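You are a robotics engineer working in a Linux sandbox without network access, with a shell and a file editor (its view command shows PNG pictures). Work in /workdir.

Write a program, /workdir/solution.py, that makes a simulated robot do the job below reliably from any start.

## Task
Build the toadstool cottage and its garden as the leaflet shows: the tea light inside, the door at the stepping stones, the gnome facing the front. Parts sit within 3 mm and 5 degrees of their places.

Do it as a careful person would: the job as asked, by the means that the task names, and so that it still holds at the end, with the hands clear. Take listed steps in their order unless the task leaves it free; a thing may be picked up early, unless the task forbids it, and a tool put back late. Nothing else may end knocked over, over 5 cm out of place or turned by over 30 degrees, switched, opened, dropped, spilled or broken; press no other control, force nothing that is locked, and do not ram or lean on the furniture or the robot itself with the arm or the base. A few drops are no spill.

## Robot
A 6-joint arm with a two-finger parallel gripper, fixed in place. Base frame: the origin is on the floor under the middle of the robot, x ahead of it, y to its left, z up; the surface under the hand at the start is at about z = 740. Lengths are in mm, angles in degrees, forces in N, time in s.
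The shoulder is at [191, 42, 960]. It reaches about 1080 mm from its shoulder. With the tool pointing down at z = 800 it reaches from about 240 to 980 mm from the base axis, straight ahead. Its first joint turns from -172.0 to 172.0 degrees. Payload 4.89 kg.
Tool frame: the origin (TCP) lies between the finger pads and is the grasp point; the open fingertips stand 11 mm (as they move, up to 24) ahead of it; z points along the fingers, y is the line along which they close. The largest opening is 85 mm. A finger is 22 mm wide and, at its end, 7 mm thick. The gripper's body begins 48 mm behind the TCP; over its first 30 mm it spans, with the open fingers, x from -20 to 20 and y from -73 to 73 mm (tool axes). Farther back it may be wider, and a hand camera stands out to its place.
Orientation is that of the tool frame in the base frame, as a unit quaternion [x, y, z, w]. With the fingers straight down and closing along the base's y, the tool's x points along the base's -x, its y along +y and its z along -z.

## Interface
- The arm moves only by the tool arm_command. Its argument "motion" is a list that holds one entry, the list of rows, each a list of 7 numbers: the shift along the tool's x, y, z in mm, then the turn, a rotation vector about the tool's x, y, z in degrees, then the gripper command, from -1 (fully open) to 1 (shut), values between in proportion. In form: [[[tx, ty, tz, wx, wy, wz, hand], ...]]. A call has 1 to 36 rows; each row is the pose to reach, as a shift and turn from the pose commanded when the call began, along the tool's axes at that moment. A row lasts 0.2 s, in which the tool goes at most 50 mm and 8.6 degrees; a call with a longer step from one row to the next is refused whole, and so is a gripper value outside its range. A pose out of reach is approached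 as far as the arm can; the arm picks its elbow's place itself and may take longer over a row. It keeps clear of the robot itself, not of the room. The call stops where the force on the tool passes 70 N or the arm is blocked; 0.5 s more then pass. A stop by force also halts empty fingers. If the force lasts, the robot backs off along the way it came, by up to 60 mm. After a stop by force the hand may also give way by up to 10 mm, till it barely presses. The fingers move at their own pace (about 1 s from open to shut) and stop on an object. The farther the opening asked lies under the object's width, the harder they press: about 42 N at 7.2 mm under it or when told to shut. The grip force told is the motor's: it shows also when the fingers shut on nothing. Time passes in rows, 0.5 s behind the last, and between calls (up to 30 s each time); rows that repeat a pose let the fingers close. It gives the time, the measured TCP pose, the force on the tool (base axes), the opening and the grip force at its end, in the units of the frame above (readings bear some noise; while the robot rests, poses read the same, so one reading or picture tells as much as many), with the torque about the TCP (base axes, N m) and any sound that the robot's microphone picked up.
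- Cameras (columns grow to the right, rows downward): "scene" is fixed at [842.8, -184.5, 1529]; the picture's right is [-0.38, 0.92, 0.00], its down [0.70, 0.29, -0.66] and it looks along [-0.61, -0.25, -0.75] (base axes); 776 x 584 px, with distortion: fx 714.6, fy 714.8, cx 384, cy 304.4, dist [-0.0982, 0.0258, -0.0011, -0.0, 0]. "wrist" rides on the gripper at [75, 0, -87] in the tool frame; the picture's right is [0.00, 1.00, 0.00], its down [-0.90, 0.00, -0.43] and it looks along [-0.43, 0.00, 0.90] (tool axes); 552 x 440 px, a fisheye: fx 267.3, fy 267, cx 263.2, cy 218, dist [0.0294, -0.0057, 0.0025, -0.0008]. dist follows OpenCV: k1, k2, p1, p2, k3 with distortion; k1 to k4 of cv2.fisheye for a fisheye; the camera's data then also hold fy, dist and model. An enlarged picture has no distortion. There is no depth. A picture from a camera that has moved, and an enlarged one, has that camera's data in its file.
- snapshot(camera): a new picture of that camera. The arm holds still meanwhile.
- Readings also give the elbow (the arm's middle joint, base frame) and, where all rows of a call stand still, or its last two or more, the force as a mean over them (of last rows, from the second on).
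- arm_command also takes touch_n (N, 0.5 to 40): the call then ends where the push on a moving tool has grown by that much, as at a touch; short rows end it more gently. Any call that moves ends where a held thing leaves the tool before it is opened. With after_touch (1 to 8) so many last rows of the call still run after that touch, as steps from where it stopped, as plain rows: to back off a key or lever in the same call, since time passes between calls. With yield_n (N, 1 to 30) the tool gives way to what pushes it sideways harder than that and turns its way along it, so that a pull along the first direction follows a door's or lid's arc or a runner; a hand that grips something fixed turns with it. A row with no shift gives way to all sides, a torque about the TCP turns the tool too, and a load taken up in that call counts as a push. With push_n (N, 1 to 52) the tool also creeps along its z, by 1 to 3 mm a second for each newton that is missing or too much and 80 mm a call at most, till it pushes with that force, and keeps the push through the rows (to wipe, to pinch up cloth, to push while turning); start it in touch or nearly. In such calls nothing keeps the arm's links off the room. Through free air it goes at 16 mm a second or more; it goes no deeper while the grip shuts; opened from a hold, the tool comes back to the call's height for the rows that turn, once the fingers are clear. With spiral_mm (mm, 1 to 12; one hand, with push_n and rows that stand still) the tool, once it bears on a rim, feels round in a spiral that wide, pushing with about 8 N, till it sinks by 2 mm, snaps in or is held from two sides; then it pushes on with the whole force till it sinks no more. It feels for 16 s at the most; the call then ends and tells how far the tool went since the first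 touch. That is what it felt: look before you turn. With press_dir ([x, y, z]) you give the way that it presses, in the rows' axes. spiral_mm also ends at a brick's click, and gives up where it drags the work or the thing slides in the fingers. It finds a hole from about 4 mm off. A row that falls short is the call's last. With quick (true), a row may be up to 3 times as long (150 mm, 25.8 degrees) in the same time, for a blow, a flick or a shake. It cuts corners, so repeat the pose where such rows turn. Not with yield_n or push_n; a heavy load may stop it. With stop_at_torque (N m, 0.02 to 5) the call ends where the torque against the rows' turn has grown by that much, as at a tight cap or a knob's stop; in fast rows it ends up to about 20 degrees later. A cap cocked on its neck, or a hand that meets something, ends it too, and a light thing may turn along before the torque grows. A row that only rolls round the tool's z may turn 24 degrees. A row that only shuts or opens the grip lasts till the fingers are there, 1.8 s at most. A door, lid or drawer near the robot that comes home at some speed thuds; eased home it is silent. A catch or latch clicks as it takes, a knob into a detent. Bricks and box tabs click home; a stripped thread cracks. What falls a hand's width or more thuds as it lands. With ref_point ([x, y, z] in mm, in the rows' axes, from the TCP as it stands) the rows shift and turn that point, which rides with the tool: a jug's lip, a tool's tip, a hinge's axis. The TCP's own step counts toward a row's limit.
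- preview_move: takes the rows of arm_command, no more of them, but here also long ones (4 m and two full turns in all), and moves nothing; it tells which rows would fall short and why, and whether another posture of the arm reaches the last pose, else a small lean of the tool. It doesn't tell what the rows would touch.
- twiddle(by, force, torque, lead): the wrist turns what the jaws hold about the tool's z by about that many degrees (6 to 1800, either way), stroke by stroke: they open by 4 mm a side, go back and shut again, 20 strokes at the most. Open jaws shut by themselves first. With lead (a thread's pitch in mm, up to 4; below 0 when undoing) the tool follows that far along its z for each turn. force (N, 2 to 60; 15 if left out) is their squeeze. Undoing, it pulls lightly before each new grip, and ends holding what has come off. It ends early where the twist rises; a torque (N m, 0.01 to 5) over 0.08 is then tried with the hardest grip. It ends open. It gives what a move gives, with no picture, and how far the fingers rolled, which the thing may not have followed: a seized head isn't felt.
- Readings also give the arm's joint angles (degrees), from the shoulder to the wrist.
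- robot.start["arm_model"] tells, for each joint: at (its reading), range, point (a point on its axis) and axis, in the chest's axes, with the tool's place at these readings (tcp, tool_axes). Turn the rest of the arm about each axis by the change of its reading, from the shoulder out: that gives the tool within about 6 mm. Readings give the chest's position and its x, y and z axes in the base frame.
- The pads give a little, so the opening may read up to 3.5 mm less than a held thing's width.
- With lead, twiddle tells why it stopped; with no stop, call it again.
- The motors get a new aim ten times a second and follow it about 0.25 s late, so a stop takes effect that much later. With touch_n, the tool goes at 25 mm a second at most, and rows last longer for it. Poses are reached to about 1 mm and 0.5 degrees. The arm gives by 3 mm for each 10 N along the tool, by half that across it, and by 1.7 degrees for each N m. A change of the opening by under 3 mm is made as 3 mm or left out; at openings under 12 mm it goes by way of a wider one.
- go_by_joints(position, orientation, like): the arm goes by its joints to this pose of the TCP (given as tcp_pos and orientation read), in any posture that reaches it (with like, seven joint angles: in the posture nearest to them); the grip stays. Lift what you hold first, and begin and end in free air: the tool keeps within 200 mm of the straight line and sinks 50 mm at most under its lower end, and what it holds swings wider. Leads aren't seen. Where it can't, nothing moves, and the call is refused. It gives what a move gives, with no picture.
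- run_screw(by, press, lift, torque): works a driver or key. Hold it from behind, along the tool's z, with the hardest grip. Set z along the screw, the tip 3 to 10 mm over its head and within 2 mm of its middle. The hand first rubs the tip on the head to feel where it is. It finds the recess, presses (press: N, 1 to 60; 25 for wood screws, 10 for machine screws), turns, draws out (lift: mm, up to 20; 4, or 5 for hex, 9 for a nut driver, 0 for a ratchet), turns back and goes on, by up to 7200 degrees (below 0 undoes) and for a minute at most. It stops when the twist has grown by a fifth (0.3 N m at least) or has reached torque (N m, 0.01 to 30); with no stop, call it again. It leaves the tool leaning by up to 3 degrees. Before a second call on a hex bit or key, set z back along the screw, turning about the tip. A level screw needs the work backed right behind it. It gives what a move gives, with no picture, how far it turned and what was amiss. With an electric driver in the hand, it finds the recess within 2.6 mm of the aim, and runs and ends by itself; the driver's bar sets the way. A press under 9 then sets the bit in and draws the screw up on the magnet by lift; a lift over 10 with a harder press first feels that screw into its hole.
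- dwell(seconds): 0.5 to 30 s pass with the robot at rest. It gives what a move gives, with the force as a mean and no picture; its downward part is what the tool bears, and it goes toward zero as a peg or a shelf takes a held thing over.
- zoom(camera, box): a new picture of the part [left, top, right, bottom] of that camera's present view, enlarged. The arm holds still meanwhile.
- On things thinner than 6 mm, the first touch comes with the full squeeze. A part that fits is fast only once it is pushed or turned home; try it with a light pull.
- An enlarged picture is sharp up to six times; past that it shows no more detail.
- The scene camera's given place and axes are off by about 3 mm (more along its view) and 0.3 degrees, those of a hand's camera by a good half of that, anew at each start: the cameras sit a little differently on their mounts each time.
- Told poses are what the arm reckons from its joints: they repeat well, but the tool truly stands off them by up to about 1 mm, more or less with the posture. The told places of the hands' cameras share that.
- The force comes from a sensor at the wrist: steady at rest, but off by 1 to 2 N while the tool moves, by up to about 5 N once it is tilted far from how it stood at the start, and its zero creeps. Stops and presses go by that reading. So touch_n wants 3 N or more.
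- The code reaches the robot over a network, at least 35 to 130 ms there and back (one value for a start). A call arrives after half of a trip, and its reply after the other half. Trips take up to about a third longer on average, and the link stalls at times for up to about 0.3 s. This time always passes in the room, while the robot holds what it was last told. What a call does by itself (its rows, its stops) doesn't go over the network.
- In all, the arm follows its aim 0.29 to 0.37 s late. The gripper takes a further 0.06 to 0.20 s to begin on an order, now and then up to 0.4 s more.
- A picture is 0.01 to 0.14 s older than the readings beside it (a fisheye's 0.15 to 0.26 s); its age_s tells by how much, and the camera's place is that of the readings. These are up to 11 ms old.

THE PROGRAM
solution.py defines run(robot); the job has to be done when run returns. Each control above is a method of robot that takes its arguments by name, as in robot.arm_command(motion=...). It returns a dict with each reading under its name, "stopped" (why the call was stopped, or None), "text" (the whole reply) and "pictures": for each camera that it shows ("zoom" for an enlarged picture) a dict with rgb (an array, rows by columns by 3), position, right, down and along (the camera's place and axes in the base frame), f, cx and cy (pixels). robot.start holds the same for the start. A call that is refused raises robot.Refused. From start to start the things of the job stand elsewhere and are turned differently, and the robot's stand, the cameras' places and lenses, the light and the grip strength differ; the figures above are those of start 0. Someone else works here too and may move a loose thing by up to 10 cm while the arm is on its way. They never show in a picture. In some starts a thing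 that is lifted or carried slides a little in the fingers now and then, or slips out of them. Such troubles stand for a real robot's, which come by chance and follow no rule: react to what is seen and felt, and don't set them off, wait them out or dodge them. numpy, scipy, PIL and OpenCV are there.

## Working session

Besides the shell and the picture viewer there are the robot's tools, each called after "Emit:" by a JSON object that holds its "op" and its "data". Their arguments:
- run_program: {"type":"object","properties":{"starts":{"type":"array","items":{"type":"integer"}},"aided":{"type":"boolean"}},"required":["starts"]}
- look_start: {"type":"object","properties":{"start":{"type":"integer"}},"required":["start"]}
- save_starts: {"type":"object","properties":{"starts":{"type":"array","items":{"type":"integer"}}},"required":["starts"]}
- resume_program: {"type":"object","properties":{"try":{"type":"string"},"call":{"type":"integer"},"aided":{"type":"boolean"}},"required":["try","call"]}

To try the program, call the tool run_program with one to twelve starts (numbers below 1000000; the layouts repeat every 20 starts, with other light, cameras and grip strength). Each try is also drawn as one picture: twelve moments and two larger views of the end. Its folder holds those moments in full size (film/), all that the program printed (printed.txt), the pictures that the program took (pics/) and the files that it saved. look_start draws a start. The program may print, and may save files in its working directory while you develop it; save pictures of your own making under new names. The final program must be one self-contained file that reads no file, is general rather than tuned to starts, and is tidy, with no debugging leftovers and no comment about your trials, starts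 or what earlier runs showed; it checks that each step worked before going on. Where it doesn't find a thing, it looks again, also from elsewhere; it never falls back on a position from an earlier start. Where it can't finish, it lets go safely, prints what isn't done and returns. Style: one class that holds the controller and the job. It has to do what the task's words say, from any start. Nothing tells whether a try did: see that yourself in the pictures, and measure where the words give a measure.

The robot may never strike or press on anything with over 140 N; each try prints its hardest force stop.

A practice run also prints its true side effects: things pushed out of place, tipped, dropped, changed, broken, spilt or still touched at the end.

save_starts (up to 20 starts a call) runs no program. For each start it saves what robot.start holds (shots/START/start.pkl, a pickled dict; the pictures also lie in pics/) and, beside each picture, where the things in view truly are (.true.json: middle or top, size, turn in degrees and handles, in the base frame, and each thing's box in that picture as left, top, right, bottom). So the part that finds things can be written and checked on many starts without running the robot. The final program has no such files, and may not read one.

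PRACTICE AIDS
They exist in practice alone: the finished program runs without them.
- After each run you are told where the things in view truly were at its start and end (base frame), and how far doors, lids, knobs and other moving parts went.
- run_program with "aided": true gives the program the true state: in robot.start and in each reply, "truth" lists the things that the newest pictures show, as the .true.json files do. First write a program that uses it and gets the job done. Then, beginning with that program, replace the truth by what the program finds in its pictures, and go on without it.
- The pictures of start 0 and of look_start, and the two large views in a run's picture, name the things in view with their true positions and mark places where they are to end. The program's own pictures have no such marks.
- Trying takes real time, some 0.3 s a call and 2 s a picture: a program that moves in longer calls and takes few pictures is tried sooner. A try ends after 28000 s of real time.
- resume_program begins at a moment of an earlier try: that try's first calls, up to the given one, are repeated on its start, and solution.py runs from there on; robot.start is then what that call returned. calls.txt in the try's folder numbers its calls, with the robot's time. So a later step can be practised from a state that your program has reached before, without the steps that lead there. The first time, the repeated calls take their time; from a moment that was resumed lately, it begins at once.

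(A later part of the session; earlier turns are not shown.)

```bash
cd /workdir && ls && wc -l src/* && cat build.sh
```

```text
build.sh
calls.py
dev.py
dr.py
ed.py
geo.py
gy.py
gy2.py
lg.sh
lib0.py
ov.py
pics
reg.py
rp.py
runs
shots
side.py
slips.py
solution.py
src
srch.py
st.py
start0
t1.py
t10.py
t11.py
t12.py
t13.py
t14.py
t15.py
t16.py
t17.py
t18.py
t19.py
t2.py
t20.py
t21.py
t22.py
t3.py
t4.py
t5.py
t6.py
t7.py
t8.py
t9.py
trk.py
trk2.py
trk3.py
x_drop.py
x_gnome.py
  226 src/a_geometry.py
  239 src/b_kit.py
  343 src/c_vision.py
  145 src/d_hand.py
  895 src/e_builder.py
  112 src/z_dev.py
 1960 total
#!/bin/sh
cd /workdir
if [ "$1" = final ]; then cat src/[a-y]_*.py > solution.py; else cat src/*.py > solution.py; fi
python -c "import ast;ast.parse(open('/workdir/solution.py').read())" && wc -l solution.py
```

```bash
cd /workdir && cat src/a_geometry.py src/b_kit.py
```

```text
"""Builds the toadstool cottage night light and its garden, in the order of its leaflet.

Every piece of the kit is described as a few convex solids.  The same description serves to find the
piece in the hand camera's pictures (by its edges and colours) and to choose grips that keep the hand
clear of everything else.  Poses are 4 x 4 matrices; lengths are in mm and angles in degrees.
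"""
import itertools
from types import SimpleNamespace as Record

import cv2
import numpy as np
from scipy.spatial import ConvexHull, KDTree
from scipy.spatial.transform import Rotation


# ---------------------------------------------------------------------------------------------- poses

def pose(x=0.0, y=0.0, z=0.0, yaw=0.0, pitch=0.0, roll=0.0):
    T = np.eye(4)
    T[:3, :3] = Rotation.from_euler("ZYX", [yaw, pitch, roll], degrees=True).as_matrix()
    T[:3, 3] = x, y, z
    return T


def nudge(v):
    """The pose given by a shift and a rotation vector."""
    T = np.eye(4)
    T[:3, :3] = Rotation.from_rotvec(v[3:6], degrees=True).as_matrix()
    T[:3, 3] = v[:3]
    return T


def inverse(T):
    return np.linalg.inv(T)


def apply(T, points):
    return np.asarray(points, float) @ T[:3, :3].T + T[:3, 3]


def shifted(T, by):
    moved = T.copy()
    moved[:3, 3] += by
    return moved


def raised(T, height):
    return shifted(T, (0, 0, height))


def unit(v):
    return v / (np.linalg.norm(v, axis=-1, keepdims=True) + 1e-12)


def wrap(angle):
    return (angle + 180) % 360 - 180


def heading(T):
    return np.degrees(np.arctan2(-T[0, 1], T[1, 1]))


def lean(T):
    return np.degrees(np.arccos(np.clip(T[2, 2], -1, 1)))


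def distance(A, B):
    return np.linalg.norm(A[:3, 3] - B[:3, 3])


def angle_between(A, B):
    return np.degrees(Rotation.from_matrix(A[:3, :3].T @ B[:3, :3]).magnitude())


def turned_about(T, point, yaw):
    pivot = pose(*point)
    return pivot @ pose(yaw=yaw) @ inverse(pivot) @ T


# --------------------------------------------------------------------------------------------- solids

def solid(corners, colour, step=1.0):
    """A convex solid: its planes, points along its edges and points on its skin."""
    corners = np.asarray(corners, float)
    hull = ConvexHull(corners)
    normals = hull.equations[:, :3]
    edges = []
    for i, k in itertools.product(range(len(normals)), range(3)):
        j = hull.neighbors[i, k]
        bend = normals[i] @ normals[j]
        if j > i and bend < 1 - 1e-6:
            a, b = corners[np.delete(hull.simplices[i], k)]
            count = int(round(np.linalg.norm(b - a) / step))
            for t in (np.arange(count) + 0.5) / max(count, 1):
                edges.append(np.r_[a + t * (b - a), unit(b - a), normals[i], normals[j], bend < 0.7])
    triangles = corners[hull.simplices]
    areas = np.linalg.norm(np.cross(*(triangles[:, 1:] - triangles[:, :1]).swapaxes(0, 1)), axis=1) / 2
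    count = max(8, int(areas.sum() / (2 * step) ** 2))
    face = np.searchsorted(np.cumsum(areas), (np.arange(count) + 0.5) / count * areas.sum())
    spread = np.arange(count)[:, None] * [0.7548776662, 0.5698402910] % 1
    spread = np.where(spread.sum(1, keepdims=True) > 1, 1 - spread, spread)
    skin = np.einsum("nk,nkd->nd", np.c_[spread, 1 - spread.sum(1)], triangles[face])
    middle = (corners.min(0) + corners.max(0)) / 2
    return Record(planes=np.unique(hull.equations.round(6), axis=0), edges=np.reshape(edges, (-1, 13)),
                  skin=np.c_[skin, normals[face]], colour=colour, middle=middle,
                  radius=np.linalg.norm(corners - middle, axis=1).max())


def placed(s, T):
    """The solid, moved to that pose."""
    turned = lambda columns: (columns.reshape(-1, 3) @ T[:3, :3].T).reshape(columns.shape)
    return Record(planes=s.planes @ inverse(T), colour=s.colour, middle=apply(T, s.middle), radius=s.radius,
                  edges=np.c_[apply(T, s.edges[:, :3]), turned(s.edges[:, 3:12]), s.edges[:, 12]],
                  skin=np.c_[apply(T, s.skin[:, :3]), turned(s.skin[:, 3:])])


def box(xs, ys, zs):
    return np.array(list(itertools.product(xs, ys, zs)), float)


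def lathe(profile, x=0.0, y=0.0, sides=24):
    """Corners of a body of revolution, from (radius, height) pairs."""
    a = np.arange(sides) * 2 * np.pi / sides
    grow = 1 + (np.pi / sides) ** 2 / 3
    return np.vstack([np.c_[x + grow * r * np.cos(a), y + grow * r * np.sin(a), np.full(sides, z)]
                      for r, z in profile])


def ball(x, y, z, radius):
    a = np.radians(np.arange(-80, 81, 20))
    return lathe(zip(radius * np.cos(a), z + radius * np.sin(a)), x, y, 16)


def slab(outline, z0, z1):
    return np.array([(x, y, z) for x, y in outline for z in (z0, z1)])


def round_peg(radius, length, x=0.0):
    return lathe([(radius - 1, 0), (radius, 1), (radius, length)], x, sides=16)


def square_peg(half, length):
    foot = (1.1 - half, half - 1.1)
    return np.vstack([box(foot, foot, [0]), box((-half, half), (-half, half), (1.1, length))])


def round_hole(x, y, radius, z=0.0, colour="dark"):
    return solid(lathe([(radius, z), (radius, z + 0.15)], x, y, 16 if radius < 8 else 40), colour, 0.7)


def square_hole(x, y, half):
    return solid(box((x - half, x + half), (y - half, y + half), (0, 0.15)), "dark", 0.7)


def body(solids):
    """Several solids as one rigid body."""
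    edges = np.vstack([s.edges for s in solids])
    skin = np.vstack([s.skin for s in solids])
    cloud = np.vstack([edges[:, :3], skin[:, :3]])
    cloud = cloud[np.unique((cloud / 2).round(), axis=0, return_index=True)[1]]
    middle = (cloud.min(0) + cloud.max(0)) / 2
    return Record(solids=solids, edges=edges, skin=skin, cloud=cloud, middle=middle,
                  colours=np.concatenate([[s.colour] * len(s.skin) for s in solids]),
                  radius=np.linalg.norm(cloud - middle, axis=1).max())


def thinned(rows, most):
    """Indices of evenly spread rows."""
    return np.linspace(0, len(rows) - 1, min(most, len(rows))).round().astype(int)


def share_inside(points, bodies):
    """The share of the points that lie well inside any of the placed bodies."""
    inside = np.zeros(len(points), bool)
    for shape, T in bodies:
        local = apply(inverse(T), points)
        for s in shape.solids:
            if np.linalg.norm(local - s.middle, axis=1).min() < s.radius:
                inside |= (local @ s.planes[:, :3].T + s.planes[:, 3]).max(1) < 0.5
    return inside.mean()


def hidden(points, eye, bodies, slack):
    """Which of the points the placed bodies hide from the eye."""
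    blocked = np.zeros(len(points), bool)
    points = points + slack * unit(eye - points)
    for shape, T in bodies:
        back = inverse(T)
        starts = apply(back, points)
        rays = apply(back, eye) - starts
        ahead, lengths = unit(rays), np.linalg.norm(rays, axis=1)

        def passing(item):
            to = item.middle - starts
            along = np.clip(np.sum(to * ahead, 1), 0, lengths)
            return ~blocked & (np.linalg.norm(to - along[:, None] * ahead, axis=1) < item.radius)

        if not passing(shape).any():
            continue
        for s in shape.solids:
            near = np.flatnonzero(passing(s))
            outside = starts[near] @ s.planes[:, :3].T + s.planes[:, 3] + 0.03
            rate = rays[near] @ s.planes[:, :3].T
            t = -outside / np.where(np.abs(rate) < 1e-9, 1e-9, rate)
            enters = np.where(rate < -1e-9, t, 0).max(1, initial=0)
            blocked[near] = enters < np.where(rate < -1e-9, 1, t).min(1, initial=1)
    return blocked


def visible_edges(shape, T, eye, others=()):
    """Points of the body's creases and outline seen from the eye, with their directions (body frame)."""
    E = shape.edges
    to_eye = apply(inverse(T), eye) - E[:, :3]
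    first, second = np.sum(E[:, 6:9] * to_eye, 1) > 0, np.sum(E[:, 9:12] * to_eye, 1) > 0
    E = E[(first != second) | (first & (E[:, 12] > 0))]
    return E[~hidden(apply(T, E[:, :3]), eye, [(shape, T), *others], 0.4), :6]


def visible_skin(shape, T, eye, most=400):
    """Points of the body's skin that face the eye and are seen from it, with their colours."""
    S = shape.skin
    facing = np.sum(S[:, 3:] * unit(apply(inverse(T), eye) - S[:, :3]), 1)
    keep = np.flatnonzero(facing > 0.35)
    keep = keep[::1 + len(keep) // most]
    keep = keep[~hidden(apply(T, S[keep, :3]), eye, [(shape, T)], 0.02)]
    return S[keep, :3], shape.colours[keep]


# -------------------------------------------------------------------------------------------- the kit
# A piece's frame has its origin under its middle and z up; the gnome and the door face along y.

PEG = 12.0
PLATE_THICKNESS = 19.0
BOARD_THICKNESS = 6.7
BOARD_HALF = (300, 285)
LEAFLET_HALF = 207
POST_HOLES = [(38, -38), (-38, -38), (38, 38), (-38, 38)]
FENCE_HOLES = [(-153, 20), (-153, 56), (-134, 72), (-98, 72)]
TRUNK_HOLE = (-124, -24)
GNOME_HOLE = (-76, 50)
POST_HEIGHT = 67.0
RECESS_DEPTH = 6.5


def plate_holes():
    return [round_hole(0, 0, 19.4), round_hole(*TRUNK_HOLE, 6.35), square_hole(*GNOME_HOLE, 4),
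            *(square_hole(x, y, 5) for x, y in POST_HOLES), *(round_hole(x, y, 3.4) for x, y in FENCE_HOLES)]


def plate_solids():
    """The base plate, about the middle of the tea light's recess at the level of the lawn."""
    corners = [(x, y, 0) for x in (-153.5, 49.5) for y in (-49.5, 73.8)]
    outline = np.vstack([lathe([(11.5, 0)], x, y)[:, :2] for x, y, _ in corners])
    oval = lathe([(1, 0)])[:, :2] * (10.5, 7.3)
    return [solid(slab(outline, -PLATE_THICKNESS, -0.6), "rack", 2.5), solid(slab(outline, -0.6, 0), "lawn", 2.5),
            *(solid(slab(oval + at, 0, 0.15), "grey") for at in ((0, 55), (-5, 72))), *plate_holes()]


def post_solids():
    rails = [box((3.45 * x, 8.9 * x), (3.45 * y, 8.9 * y), (PEG, 79)) for x in (-1, 1) for y in (-1, 1)]
    return [solid(square_peg(4.6, PEG), "wood"), *(solid(rail, "wood", 1.2) for rail in rails),
            solid(box((-4.6, 4.6), (-4.6, 4.6), (PEG, 79)), "wood", 1.2),
            solid(lathe([(3.4, 79), (3.4, 86), (2.4, 87)], sides=16), "wood", 0.7)]


def tea_light_solids():
    return [solid(lathe([(17.5, 0), (18.2, 0.7), (18.2, 16.5), (17.5, 17.2)], sides=32), "white"),
            solid(lathe([(2, 18), (3.9, 23), (3, 28), (0.6, 34)], sides=12), "yellow")]


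def arch(half, foot, top, proud, colour):
    a = np.radians(np.arange(0, 181, 15))
    outline = [(-half, foot), (half, foot), *zip(half * np.cos(a), top - half + half * np.sin(a))]
    return solid([(x, y, z) for x, z in outline for y in (-proud, proud)], colour)


def wall_solids(door):
    sheet = solid(box((-33, 33), (-3, 3), (0, 64)), "cream", 1.2)
    if door:
        return [sheet, arch(15, 0.5, 47, 3.15, "bark"), arch(4.7, 30, 39.5, 3.3, "yellow")]
    return [sheet, arch(12, 25, 54, 3.15, "bark"), arch(10, 27, 52, 3.3, "yellow")]


def frame_solids():
    """Sectors round the middle hole, with the peg holes marked on both faces."""
    a = np.radians(np.arange(0, 361, 15))
    ring = np.c_[np.cos(a), np.sin(a)]
    rim = 50 * ring / np.abs(ring).max(1, keepdims=True)
    sectors = [solid(slab([*(26.95 * ring[k:k + 2]), *rim[k:k + 2]], 0, 10), "board", 1.2) for k in range(24)]
    for s in sectors:
        s.edges = s.edges[(np.abs(s.edges[:, :2]).max(1) > 49.9) & (np.abs(s.edges[:, 5]) < 0.5)
                          | (np.hypot(*s.edges[:, :2].T) < 27.0) & (np.abs(s.edges[:, 5]) < 0.5)]
    return sectors + [round_hole(x, y, 3.8, z) for x, y in POST_HOLES for z in (-0.15, 10)]


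def dome_height(r):
    return 9 + 45 * np.sqrt(1 - (r / 70.2) ** 2)


def roof_solids():
    radii = 70.2 * np.sin(np.radians(np.arange(9, 90.1, 9)).clip(0, 1.5707))
    solids = [solid(lathe([(69, 6), *zip(radii, dome_height(radii))], sides=48), "red", 2),
              solid(lathe([(25, 0), (26, 1), (26, 6)], sides=32), "wood", 2),
              solid(lathe([(11, 52), (11, 74)]), "bark"), round_hole(0, 0, 3.4, 74)]
    for k in range(12):
        r, radial = (33, 7.8) if k % 2 == 0 else (57, 6.6)
        spot = np.vstack([lathe([(s, 0)], sides=16)[:, :2] for s in (0.5, 1)]) * (radial, 8.4) + (r, 0)
        skin = np.c_[spot, dome_height(np.hypot(*spot.T)) + 0.3]
        solids.append(solid(apply(pose(yaw=30 * k), np.vstack([skin, [0.9 * r, 0, dome_height(r) - 5]])), "white"))
    return solids


def puff_solids():
    balls = [ball(0, 0, 18, 6.2), ball(-1.75, 0.4, 25.5, 8.7), ball(2.45, -0.5, 35, 7.2)]
    return [solid(round_peg(2.9, 13), "wood", 0.6), *(solid(corners, "grey", 0.7) for corners in balls)]


def trunk_solids():
    return [solid(round_peg(5.9, 32), "bark", 0.8),
            solid(lathe([(3.4, 32), (3.4, 82), (2.4, 83)], sides=16), "bark", 0.8)]


def tier_solids(radius, top_radius, height):
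    profile = [(radius - 2, 0), (radius - 0.6, 1), (radius, 3.5), (radius, 8.6), (top_radius + 0.5, height - 0.5),
               (top_radius - 1, height)]
    cone = solid(lathe(profile, sides=32), "fir")
    ends = (-0.15, height) if top_radius > 4 else (-0.15,)
    return [cone, *(round_hole(0, 0, 3.75, z) for z in ends)]


def fence_solids():
    picket = [(-3.55, PEG), (3.55, PEG), (-3.55, 37), (3.55, 37), (-0.5, 42), (0.5, 42)]
    pickets = [[(at + x, y, z) for x, z in picket for y in (-3, 3)] for at in (-18, -6, 6, 18)]
    rails = [box((-24.1, 24.1), (-1.5, 1.5), (z - 2, z + 2)) for z in (20, 31)]
    return [solid(corners, "white", 0.8) for corners in (*pickets, *rails, *(round_peg(3, PEG, x) for x in (-18, 18)))]


def gnome_solids():
    beard = [(12.7 * np.sin(a), 12.7 * np.cos(a), z) for z in np.linspace(16.5, 36.5, 6)
             for a in np.linspace(-1, 1, 9) * (z - 16.3) / 20.5]
    return [solid(square_peg(3.5, PEG), "wood", 0.7),
            solid(lathe([(11.3, PEG), (12.2, 13.5), (12.2, 28), (11.3, 36.6)]), "blue", 0.7),
            solid(lathe([(11.3, 36.6), (0.9, 62.5)]), "orange", 0.7),
            solid([*beard, (0, 0, 26)], "cream", 0.5), solid(ball(0, 11.8, 33.5, 3.7), "pink", 0.4)]


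def tipped(shape, roll, pitch):
    """The body turned about its axis and tipped, with its middle over the origin and its lowest point at z = 0."""
    T = pose(pitch=pitch) @ pose(yaw=roll) @ pose(*-shape.middle)
    return raised(T, -apply(T, shape.cloud)[:, 2].min())


def lying_poses(shape, rolls):
    """The ways in which the body comes to rest on a flat surface, other than upright."""
    centre = shape.skin[:, :3].mean(0)
    rests = []
    for roll in rolls:
        poses = [tipped(shape, roll, pitch) for pitch in range(40, 184, 2)]
        heights = np.array([apply(T, centre)[2] for T in poses])
        for k in range(1, len(poses) - 1):
            if heights[k] == heights[max(0, k - 5):k + 6].min() and (k < 65 or roll == rolls[0]):
                rests.append(poses[k])
    return rests


def pinch(at, width, bite, direction=0, play=90, cost=0.0, least=1.0):
    """A place to grip a piece.

    at: the middle of the grip; width: the piece's width there; bite, least: how far the fingertips should
    and must reach past the middle; direction: the closing line's turn from y, which may vary by the play.
    """
    return Record(at=at, width=width, bite=bite, direction=direction, play=play, cost=cost, least=least)


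def kind(name, solids, turns, pinches, rolls=(0,), soft=False, slots=(), reversible=False):
    """A sort of piece.

    turns: how many turns about its axis look alike (0 for a round piece); rolls: the turns about that
    axis with which it may lie; slots: the kinds in whose slots it is stood up, if it is too slim to stand alone.
    """
    shape = body(solids)
    leaning = [tipped(shape, roll, pitch) for roll in rolls[::2] for pitch in range(14, 90 if reversible else 170, 14)]
    return Record(name=name, shape=shape, turns=turns, pinches=pinches, soft=soft, slots=slots,
                  lying=[] if reversible else lying_poses(shape, rolls), leaning=leaning)


def make_kinds():
    """All sorts of pieces, the ones that are easiest to tell coming first."""
    post = [pinch((0, 0, z), 18, 10, a, 0, cost, -5) for a in (0, 90) for z, cost in ((56, 0), (72, 2), (36, 3), (20, 5))]
    wall_slots = ("door wall", "window wall")
    wall = [pinch((0, 0, 50), 6, 10, play=0), *(pinch((0, 0, z), 66, 6, 90, 0, 8) for z in (44, 26))]
    frame = [pinch(apply(pose(yaw=a), (0, 38.4, 5)), 23, 8, a, 0) for a in range(0, 360, 90)]
    trunk = [pinch((0, 0, 26), 11.8, 8), pinch((0, 0, 60), 6.8, 10, cost=4)]
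    fence = [pinch((0, 0, 30), 6, 8, play=0), pinch((0, 0, 31), 48.2, 4, 90, 0, 8)]
    return {k.name: k for k in (
        kind("roof", roof_solids(), 6, [pinch((0, 0, 65), 22, 8)]),
        kind("ceiling frame", frame_solids(), 4, frame, reversible=True),
        kind("door wall", wall_solids(True), 2, wall, (90,), slots=wall_slots),
        kind("window wall", wall_solids(False), 2, wall, (90,), slots=wall_slots),
        kind("post", post_solids(), 4, post, slots=["post"]),
        kind("tea light", tea_light_solids(), 0, [pinch((0, 0, 13), 36.4, 4.5)]),
        kind("large fir tier", tier_solids(27.2, 14.4, 22), 0, [pinch((0, 0, 5.5), 54, 3.5)]),
        kind("middle fir tier", tier_solids(22.2, 11.5, 20), 0, [pinch((0, 0, 5.5), 44, 3.5)]),
        kind("top fir tier", tier_solids(16.2, 2.1, 28), 0, [pinch((0, 0, 5.5), 32, 3.5)]),
        kind("fence", fence_solids(), 2, fence, (90,), slots=["fence"]),
        kind("gnome", gnome_solids(), 1, [pinch((0, 0, 23), 24, 7, 90)], range(0, 360, 45), True, ["fir trunk"]),
        kind("fir trunk", trunk_solids(), 0, trunk, slots=["fir trunk"]),
        kind("smoke puff", puff_solids(), 1, [pinch((-1.75, 0.4, 25.5), 17, 5)], range(0, 360, 90),
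             slots=["smoke puff"]))}


def make_racks(kinds):
    """The racks that the pieces come in.  A slot is a kind's name and the pose in which that kind stands."""
    def rack(turns, bars, slots, spare=(), covered=False):
        bare = body([solid(bar, "rack", 2) for bar in bars])
        loaded = body(bare.solids + [placed(s, T) for name, T in slots for s in kinds[name].shape.solids])
        return Record(bare=bare, shape=loaded, cue=loaded if covered else bare, turns=turns, slots=[*slots, *spare])

    def row(*items):
        return [(name, pose(x, y, 3)) for name, x, y in items]

    return [rack(1, [box((-143, 143), (-16, 16), (0, 15))],
                 row(("fence", -111, 0), ("fence", -33, 0), ("fir trunk", 125, 0)),
                 row(("gnome", 33.3, 0), ("smoke puff", 80, 0))),
            rack(2, [box((-93, 93), (-17.8, 17.8), (0, 15))], row(*(("post", x, 0) for x in (-75, -25, 25, 75)))),
            rack(1, [box((-45, 45), (-75, 75), (0, 13))],
                 row(("door wall", 0, 57), *(("window wall", 0, y) for y in (19, -19, -57)))),
            rack(2, [box((x - 3.8, x + 3.8), (-60, 60), (0, 9)) for x in (-25, 25)],
                 [("ceiling frame", pose(z=9))], covered=True)]


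def make_board():
    """The board under the kit; only the skin along its rim tells where it lies."""
    sheet = solid(box(*((-half, half) for half in BOARD_HALF), (-BOARD_THICKNESS, 0)), "board", 4)
    sheet.skin = sheet.skin[(np.abs(sheet.skin[:, :2]) - BOARD_HALF).max(1) > -12]
    return body([sheet])


def make_leaflet():
    return body([solid(apply(pose(roll=29), box((-LEAFLET_HALF, LEAFLET_HALF), (-2, 0), (0, 302))), "white", 3)])


def make_steps():
    """The leaflet's steps: the kind, its place on the plate, how far it slides in, and the steps that bear it."""
    steps = []

    def add(name, place, depth, hosts=()):
        steps.append(Record(name=name, place=place, depth=depth, hosts=hosts, piece=None))
        return steps[-1]

    posts = [add("post", pose(x, y, -PEG), PEG) for x, y in POST_HOLES]
    add("tea light", pose(z=-RECESS_DEPTH), RECESS_DEPTH)
    for name, a, b, yaw in (("window wall", 0, 1, 180), ("window wall", 0, 2, -90), ("window wall", 1, 3, 90),
                            ("door wall", 2, 3, 0)):
        add(name, pose(*np.add(POST_HOLES[a], POST_HOLES[b]) / 2, 0, yaw), POST_HEIGHT, (posts[a], posts[b]))
    frame = add("ceiling frame", pose(z=POST_HEIGHT), 8, posts)
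    roof = add("roof", pose(z=POST_HEIGHT + 0.5), 9.5, (frame,))
    add("smoke puff", pose(z=POST_HEIGHT + 74.5 - PEG), PEG, (roof,))
    trunk = add("fir trunk", pose(*TRUNK_HOLE, -14), 14)
    for name, height in (("large fir tier", 18), ("middle fir tier", 40), ("top fir tier", 60)):
        add(name, pose(*TRUNK_HOLE, height), 69 - height, (trunk,))
    for first, yaw in ((0, 90), (2, 0)):
        add("fence", pose(*np.mean(FENCE_HOLES[first:first + 2], 0), -PEG, yaw), PEG)
    add("gnome", pose(*GNOME_HOLE, -PEG), PEG)
    return steps
```

```bash
cd /workdir && cat src/c_vision.py
```

```text
# --------------------------------------------------------------------------------------------- vision

FAINT_EDGE = 0.008
CELL = 2.5

# Log of red / green, of blue / green and of the brightness against the lawn's, then how much each varies.
COLOURS = {
    "lawn": (-0.52, -0.65, 0.0, 0.09, 0.12, 0.6), "fir": (-0.55, -0.28, -0.4, 0.2, 0.1, 0.7),
    "red": (1.08, -0.05, -0.2, 0.3, 0.12, 0.7), "white": (0.005, 0.0, 0.8, 0.045, 0.06, 0.5),
    "cream": (0.04, -0.085, 0.55, 0.045, 0.06, 0.7), "grey": (-0.02, 0.05, 0.3, 0.05, 0.07, 0.6),
    "board": (0.13, -0.225, 0.6, 0.06, 0.09, 0.6), "wood": (0.23, -0.305, 0.1, 0.07, 0.1, 0.8),
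    "bark": (0.28, -0.2, -0.3, 0.12, 0.15, 0.6), "rack": (0.245, -0.19, -0.3, 0.09, 0.13, 0.5),
    "blue": (-0.19, 0.43, -0.1, 0.18, 0.2, 0.7), "orange": (0.68, -0.65, 0.1, 0.17, 0.22, 0.7),
    "pink": (0.26, -0.1, 0.5, 0.1, 0.1, 0.7), "yellow": (0.22, -0.71, 0.15, 0.1, 0.28, 0.7),
    "dark": (0.0, -0.2, -1.0, 0.7, 0.4, 1.0)}


def camera_pose(picture):
    T = np.eye(4)
    T[:3, :3] = np.array([picture["right"], picture["down"], picture["along"]]).T
    T[:3, :3] = Rotation.from_matrix(T[:3, :3]).as_matrix()
    T[:3, 3] = picture["position"]
    return T


def through_lens(lens, local):
    """Pixels of points given in the camera's frame."""
    xy = local[..., :2] / np.maximum(local[..., 2:], 1e-3)
    if lens.get("model") == "fisheye":
        r = np.linalg.norm(xy, axis=-1, keepdims=True) + 1e-9
        theta = np.arctan(r)
        xy = xy / r * theta * np.polyval([*lens["dist"][3::-1], 1], theta ** 2)
    elif lens.get("model") == "radial":
        k1, k2, _, _, k3 = lens["dist"]
        xy = xy * np.polyval([k3, k2, k1, 1], np.minimum(np.square(xy).sum(-1, keepdims=True), 1))
    return xy * [lens["f"], lens.get("fy", lens["f"])] + [lens["cx"], lens["cy"]]


def make_view(picture, camera, cast=(0, 0, 4.4)):
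    """A picture made ready for measuring: brightness and two colour differences, evenly scaled."""
    rgb = picture["rgb"].astype(np.float32)
    red, green, blue = cv2.split(cv2.GaussianBlur(rgb, (0, 0), 1.0))
    bright = (red + green + blue) / 3
    level = cv2.GaussianBlur(bright, (0, 0), 12) + 0.5 * bright.mean() + 5
    channels = cv2.merge([0.7 * bright, red - green, (red + green) / 2 - blue])
    red, green, blue = np.log(red + 4), np.log(green + 4), np.log(blue + 4)
    tint = cv2.merge([red - green, blue - green, (red + green + blue) / 3]) - np.float32(cast)
    return Record(lens={k: v for k, v in picture.items() if k != "rgb"}, camera=camera, rgb=rgb,
                  channels=channels, level=level, tint=tint, maps={}, others=[], hand=None)


def project(view, points):
    return through_lens(view.lens, apply(inverse(view.camera), points))


def in_picture(view, pixels, margin=3):
    height, width = view.level.shape
    return np.all((pixels > margin) & (pixels < [width - 1 - margin, height - 1 - margin]), axis=-1)


def sample(image, pixels):
    """The image's values at the pixels (rows x columns x 2)."""
    pixels = np.clip(pixels, -9, 9999).astype(np.float32)
    return cv2.remap(image, pixels[..., 0], pixels[..., 1], cv2.INTER_LINEAR, borderMode=cv2.BORDER_REPLICATE)


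def likeness(view, colour):
    """A map of how much each pixel is of that colour (0 to 1)."""
    if colour not in view.maps:
        middle, spread = np.float32(COLOURS[colour]).reshape(2, 3)
        view.maps[colour] = np.exp(-0.5 * np.square((view.tint - middle) / spread).sum(-1))
    return view.maps[colour]


def edge_field(view, blur):
    """A map of edge strength (0 to 1) times the cosine and the sine of twice the edge normal's angle."""
    blur = 2 ** (round(2 * np.log2(max(blur, 1))) / 2)
    if blur not in view.maps:
        gx = cv2.Sobel(view.channels, cv2.CV_32F, 1, 0, scale=1 / 8) / view.level[..., None]
        gy = cv2.Sobel(view.channels, cv2.CV_32F, 0, 1, scale=1 / 8) / view.level[..., None]
        xx, yy, xy = (cv2.GaussianBlur((a * b).sum(-1), (0, 0), blur) for a, b in ((gx, gx), (gy, gy), (gx, gy)))
        view.maps[blur] = cv2.merge([xx - yy, 2 * xy]) / (xx + yy + FAINT_EDGE ** 2)[..., None]
    return view.maps[blur]


def blank_out(view, clouds):
    """Makes the view show no edges where these clouds of points are."""
    for cloud in clouds:
        pixels = project(view, cloud)
        if in_picture(view, pixels).any():
            outline = cv2.convexHull(np.int32(np.clip(pixels, -999, 1999)))
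            cv2.fillConvexPoly(view.level, outline, 1e5)
            cv2.polylines(view.level, [outline], True, 1e5, 7)
    view.maps.clear()


def doubled(normals):
    return np.stack([normals[..., 0] ** 2 - normals[..., 1] ** 2, 2 * normals[..., 0] * normals[..., 1]], -1)


def trace(view, shape, T, most=500):
    """The body's edges in a view: points (body frame), pixels, normals and pixels per mm."""
    E = visible_edges(shape, T, view.camera[:3, 3], view.others)
    pixels = project(view, apply(T, E[:, :3]))
    along = project(view, apply(T, E[:, :3] + 0.1 * E[:, 3:])) - pixels
    scale = view.lens["f"] / np.maximum(apply(inverse(view.camera) @ T, E[:, :3])[:, 2], 1)
    keep = np.flatnonzero(in_picture(view, pixels) & (np.linalg.norm(along, axis=1) > 0.03 * scale))
    keep = keep[::1 + len(keep) // most]
    return Record(points=E[keep, :3], pixels=pixels[keep], scale=scale[keep],
                  normals=unit(along[keep]) @ [[0, 1], [-1, 0]])


def edge_offsets(view, edges, reach):
    """For each traced point: how far (mm) along its normal the picture has an edge, and how clear it is."""
    scale = np.median(edges.scale)
    pace = max(1.0, scale / 5)
    half = int(np.ceil(max(2.5, reach * scale / pace))) + 1
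    steps = np.arange(-half, half + 1) * pace
    lines = edges.pixels[:, None] + steps[:, None] * edges.normals[:, None]
    side = (edges.normals @ [[0, 1], [-1, 0]])[:, None] * max(1.0, 0.3 * scale)
    profile = sum(sample(view.channels, lines + k * side) for k in range(-2, 3)) / 5
    slope = np.linalg.norm(profile[:, 2:] - profile[:, :-2], axis=-1) / 2
    slope /= sample(view.level, edges.pixels[:, None])
    middle = slope[:, 1:-1]
    peaks = (middle >= slope[:, :-2]) & (middle > slope[:, 2:])
    clear = middle ** 2 / (middle ** 2 + FAINT_EDGE ** 2)
    best = np.argmax(peaks * clear * np.sqrt(middle) * np.exp(-1.5 * (steps[2:-2] / steps[-2]) ** 2), axis=1)
    rows = np.arange(len(best))
    a, b, c = (slope[rows, best + k] for k in range(3))
    between = np.clip((a - c) / (2 * (a - 2 * b + c) - 1e-9), -0.5, 0.5)
    return (steps[2:-2][best] + pace * between) / edges.scale, (peaks * clear)[rows, best]


def fit_edges(views, shape, place, spread, reaches):
    """Least squares on edge offsets.  place(v) gives the body's pose in each view's camera frame."""
    spread = np.asarray(spread, float)
    free = np.flatnonzero(spread > 0)
    v = np.zeros(len(spread))
    for reach in reaches:
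        local = place(v)
        probes = [place(v + 0.01 * np.eye(len(v))[k]) for k in free]
        rows, offsets, weights = [], [], []
        for i, view in enumerate(views):
            edges = trace(view, shape, view.camera @ local[i])
            if len(edges.points) < 8:
                continue
            offset, clear = edge_offsets(view, edges, reach)
            moves = [through_lens(view.lens, apply(p[i], edges.points)) - edges.pixels for p in probes]
            rows.append(np.einsum("knd,nd->nk", moves, edges.normals) / (0.01 * edges.scale[:, None]))
            offsets.append(offset)
            weights.append(clear / (0.3 ** 2 + (1.0 / edges.scale) ** 2) * min(1.0, 100 / len(offset)))
        if not rows:
            break
        J, offset, weight = np.vstack(rows), np.concatenate(offsets), np.concatenate(weights)
        step = np.zeros(len(free))
        for width in reach * np.array([1.0, 0.6, 0.4, 0.3]):
            w = weight / (1 + ((offset - J @ step) / max(width, 0.2)) ** 2) ** 2
            normal = J.T @ (J * w[:, None]) + np.diag(spread[free] ** -2)
            step = np.linalg.solve(normal, J.T @ (w * offset) - v[free] / spread[free] ** 2)
        v[free] += step
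    return v


def refine(views, shape, T, spread, axes=None, reaches=(2.0, 1.2, 0.7, 0.5)):
    """The pose near T that suits the views best.  spread: how far it may be off along and about the axes."""
    axes = pose(*apply(T, shape.middle)) if axes is None else axes
    cameras = [inverse(view.camera) for view in views]
    tail = inverse(axes) @ T

    def place(v):
        moved = axes @ nudge(v) @ tail
        return [c @ moved for c in cameras]

    return axes @ nudge(fit_edges(views, shape, place, spread, reaches)) @ tail


def template(shape, T, eye, others=(), most=60):
    """What the eye sees of the placed body: edge points, their directions, skin points and their colours."""
    E = visible_edges(shape, T, eye)
    E = E[thinned(E, most)]
    skin, colours = visible_skin(shape, T, eye, most=3 * most)
    keep = thinned(skin, most)
    points, skin, colours = apply(T, E[:, :3]), apply(T, skin[keep]), colours[keep]
    edges_seen, skin_seen = ~hidden(points, eye, others, 0.4), ~hidden(skin, eye, others, 0.02)
    return Record(points=points[edges_seen], directions=E[edges_seen, 3:] @ T[:3, :3].T, all_points=len(points),
                  skin=skin[skin_seen], colours=colours[skin_seen], all_skin=len(skin))


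def slide(view, model, shifts, slack):
    """How well a template suits a view at each shift: sums for edges and colours, and the points counted."""
    sums = np.zeros((4, len(shifts)))
    if len(model.points) < 4 or len(model.skin) < 4:
        return sums
    back = inverse(view.camera)
    moves = (shifts @ back[:3, :3].T).astype(np.float32)
    middle = apply(back, model.skin.mean(0)) + moves
    seen = np.flatnonzero(in_picture(view, through_lens(view.lens, middle), -80) & (middle[:, 2] > 20))
    if not len(seen):
        return sums
    moves, points = moves[seen, None], apply(back, model.points)
    pixels = through_lens(view.lens, points.astype(np.float32) + moves)
    ends = through_lens(view.lens, (points + model.directions @ back[:3, :3].T).astype(np.float32) + moves)
    field = sample(edge_field(view, slack * view.lens["f"] / np.median(middle[seen, 2])), pixels)
    inside = in_picture(view, pixels) / model.all_points
    sums[:2, seen] = -(np.sum(field * doubled(unit(ends - pixels)), -1) * inside).sum(1), inside.sum(1)
    for colour in set(model.colours):
        pixels = through_lens(view.lens, apply(back, model.skin[model.colours == colour]).astype(np.float32) + moves)
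        inside = in_picture(view, pixels) / model.all_skin
        sums[2:, seen] += (sample(likeness(view, colour), pixels) * inside).sum(1), inside.sum(1)
    return sums


def merit(sums, stress=1):
    """One figure (0 to 1) from the sums that slide gives; the stress makes the colours count more."""
    return np.sqrt(np.maximum(sums[0], 0) / np.maximum(sums[1], 0.5) * (sums[2] / np.maximum(sums[3], 0.5)) ** stress)


def grid(reach, step):
    marks = np.arange(-round(reach / step), round(reach / step) + 1) * step
    return np.array([(x, y, 0) for x in marks for y in marks], float)


def best_near(views, shape, poses, shifts, slack, most=60, stress=1):
    """The best of these poses and shifts, and its merit."""
    best = (0.0, poses[0])
    for T in poses:
        merits = merit(sum(slide(view, template(shape, T, view.camera[:3, 3], view.others, most), shifts, slack)
                           for view in views), stress)
        if merits.max() > best[0]:
            best = (merits.max(), shifted(T, shifts[merits.argmax()]))
    return best


def rating(views, shape, T):
    return best_near(views, shape, [T], np.zeros((1, 3)), 0.35, 200)[0]


def showing(views, shape, T):
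    """The views that the body's place falls into."""
    corners = apply(T, shape.cloud[thinned(shape.cloud, 40)])
    return [view for view in views if in_picture(view, project(view, corners)).mean() > 0.3]


def chart(views, points, margin, earlier=()):
    """A top view of the ground round the points; its layers, one for each height and cue, are made on demand.

    Edges that the earlier views show as well do not count in it.
    """
    low, high = np.min(points, 0)[:2] - margin, np.max(points, 0)[:2] + margin
    ground = np.stack(np.meshgrid(*(np.arange(a, b, CELL) for a, b in zip(low, high))), -1)
    return Record(views=views, ground=ground, wanted=np.ones(ground.shape[:2]), pixels={}, layers={},
                  earlier=chart(earlier, points, margin) if earlier else None)


def layer(area, cue, height):
    """A colour's likeness or the edge field at that height, as the mean over the chart's views."""
    height = 6 * round(height / 6)
    if height not in area.pixels:
        points = np.dstack([area.ground, np.full(area.ground.shape[:2], height)])
        area.pixels[height] = [project(view, points).astype(np.float32) for view in area.views]
    if (cue, height) not in area.layers:
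        total, count = 0, 0
        for view, pixels in zip(area.views, area.pixels[height]):
            inside = in_picture(view, pixels)
            if not inside.any():
                continue
            if cue == "edges":
                ahead = np.gradient(pixels, axis=1)
                blur = 0.7 * np.median(np.linalg.norm(ahead[inside], axis=-1))
                field = sample(edge_field(view, blur), pixels)
                values = -field.view(np.complex64)[..., 0] * np.conj(unit(ahead).view(np.complex64)[..., 0]) ** 2
            else:
                values = sample(likeness(view, cue), pixels)
            total, count = total + values * inside, count + inside.astype(np.float32)
        area.layers[cue, height] = total / np.maximum(count, 1) + np.zeros(area.ground.shape[:2], np.float32)
        if cue == "edges" and area.earlier:
            area.layers[cue, height] = area.layers[cue, height] - layer(area.earlier, cue, height)
    return area.layers[cue, height]


def sweep(area, shape, rests, yaws):
    """Yields likely poses, the likeliest first: each resting pose is tried at every yaw all over the chart."""
    size = np.array(area.ground.shape[:2])

    def summed(terms):
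        total = np.zeros(size, np.float32)
        for values, point, factor in terms:
            by = np.clip((point[1::-1] / CELL).round().astype(int), -size, size)
            source, target = (tuple(slice(max(0, d), n + min(0, d)) for d, n in zip(way, size)) for way in (by, -by))
            total[target] += np.real(values[source] * factor)
        return np.maximum(total, 0) / max(len(terms), 1)

    poses, best, which = [], np.zeros(size), np.zeros(size, int)
    for rest in rests:
        model = template(shape, rest, rest[:3, 3] + (0, 0, 1e5), most=50)
        flat = np.abs(model.directions[:, 2]) < 0.9
        model.points, model.directions = model.points[flat], model.directions[flat]
        for yaw in yaws:
            turn = pose(yaw=yaw)
            ways = np.exp(2j * np.angle(apply(turn, model.directions) @ [1, 1j, 0])).astype(np.complex64)
            edges = summed([(layer(area, "edges", p[2]), p, way) for p, way in zip(apply(turn, model.points), ways)])
            colours = summed([(layer(area, c, p[2]), p, 1) for p, c in zip(apply(turn, model.skin), model.colours)])
            contrast = np.maximum(colours - cv2.blur(colours, (15, 15)), 0)
            merits = np.sqrt((edges + 0.4 * contrast) * colours) * area.wanted
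            which[merits > best] = len(poses)
            best = np.maximum(best, merits)
            poses.append(turn @ rest)
    while best.max() > 0.12:
        cell = np.unravel_index(best.argmax(), best.shape)
        yield shifted(poses[which[cell]], (*area.ground[cell], 0))
        best[np.linalg.norm(area.ground - area.ground[cell], axis=-1) < min(0.5 * shape.radius, 25)] = 0


def imprint(views, shape, start):
    """Closely spaced points of a held body's skin that show in all the views (body frame)."""
    eye = apply(inverse(views[0].hand @ start), views[0].camera[:3, 3])
    S = shape.skin[np.sum(shape.skin[:, 3:] * unit(eye - shape.skin[:, :3]), 1) > 0.2]
    S = S[thinned(S, 1500)]
    S = S[~hidden(S[:, :3], eye, [(shape, np.eye(4))], 0.05)]
    S = np.repeat(S, 1 + 3000 // len(S), 0)
    points = S[:, :3] + np.cross(S[:, 3:], np.random.default_rng(0).uniform(-1, 1, (len(S), 3)))
    for view in views:
        spots = apply(view.hand @ start, points)
        points = points[in_picture(view, project(view, spots)) & ~hidden(spots, view.camera[:3, 3], view.others, 0.5)]
    return points


def grain(view, points, poses):
    """The view's fine pattern at the points, for each of the poses, as unit vectors."""
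    field = sample(edge_field(view, 1.4), project(view, np.array([apply(T, points) for T in poses])))
    return unit((field - field.mean(1, keepdims=True)).reshape(len(poses), -1))


def slip(before, after, shape, start):
    """Where a held body sits in the hand in a later view, having slid up or down; None if that doesn't show."""
    points = imprint([before, after], shape, start)
    if len(points) < 300:
        return None
    upward = after.hand[2, :3] * (1, 0, 1)
    options = [shifted(start, height * upward) for height in np.arange(-14, 10, 0.2)]
    scores = grain(after, points, [after.hand @ T for T in options]) @ grain(before, points, [before.hand @ start])[0]
    return options[scores.argmax()] if scores.max() > 0.3 else None
```

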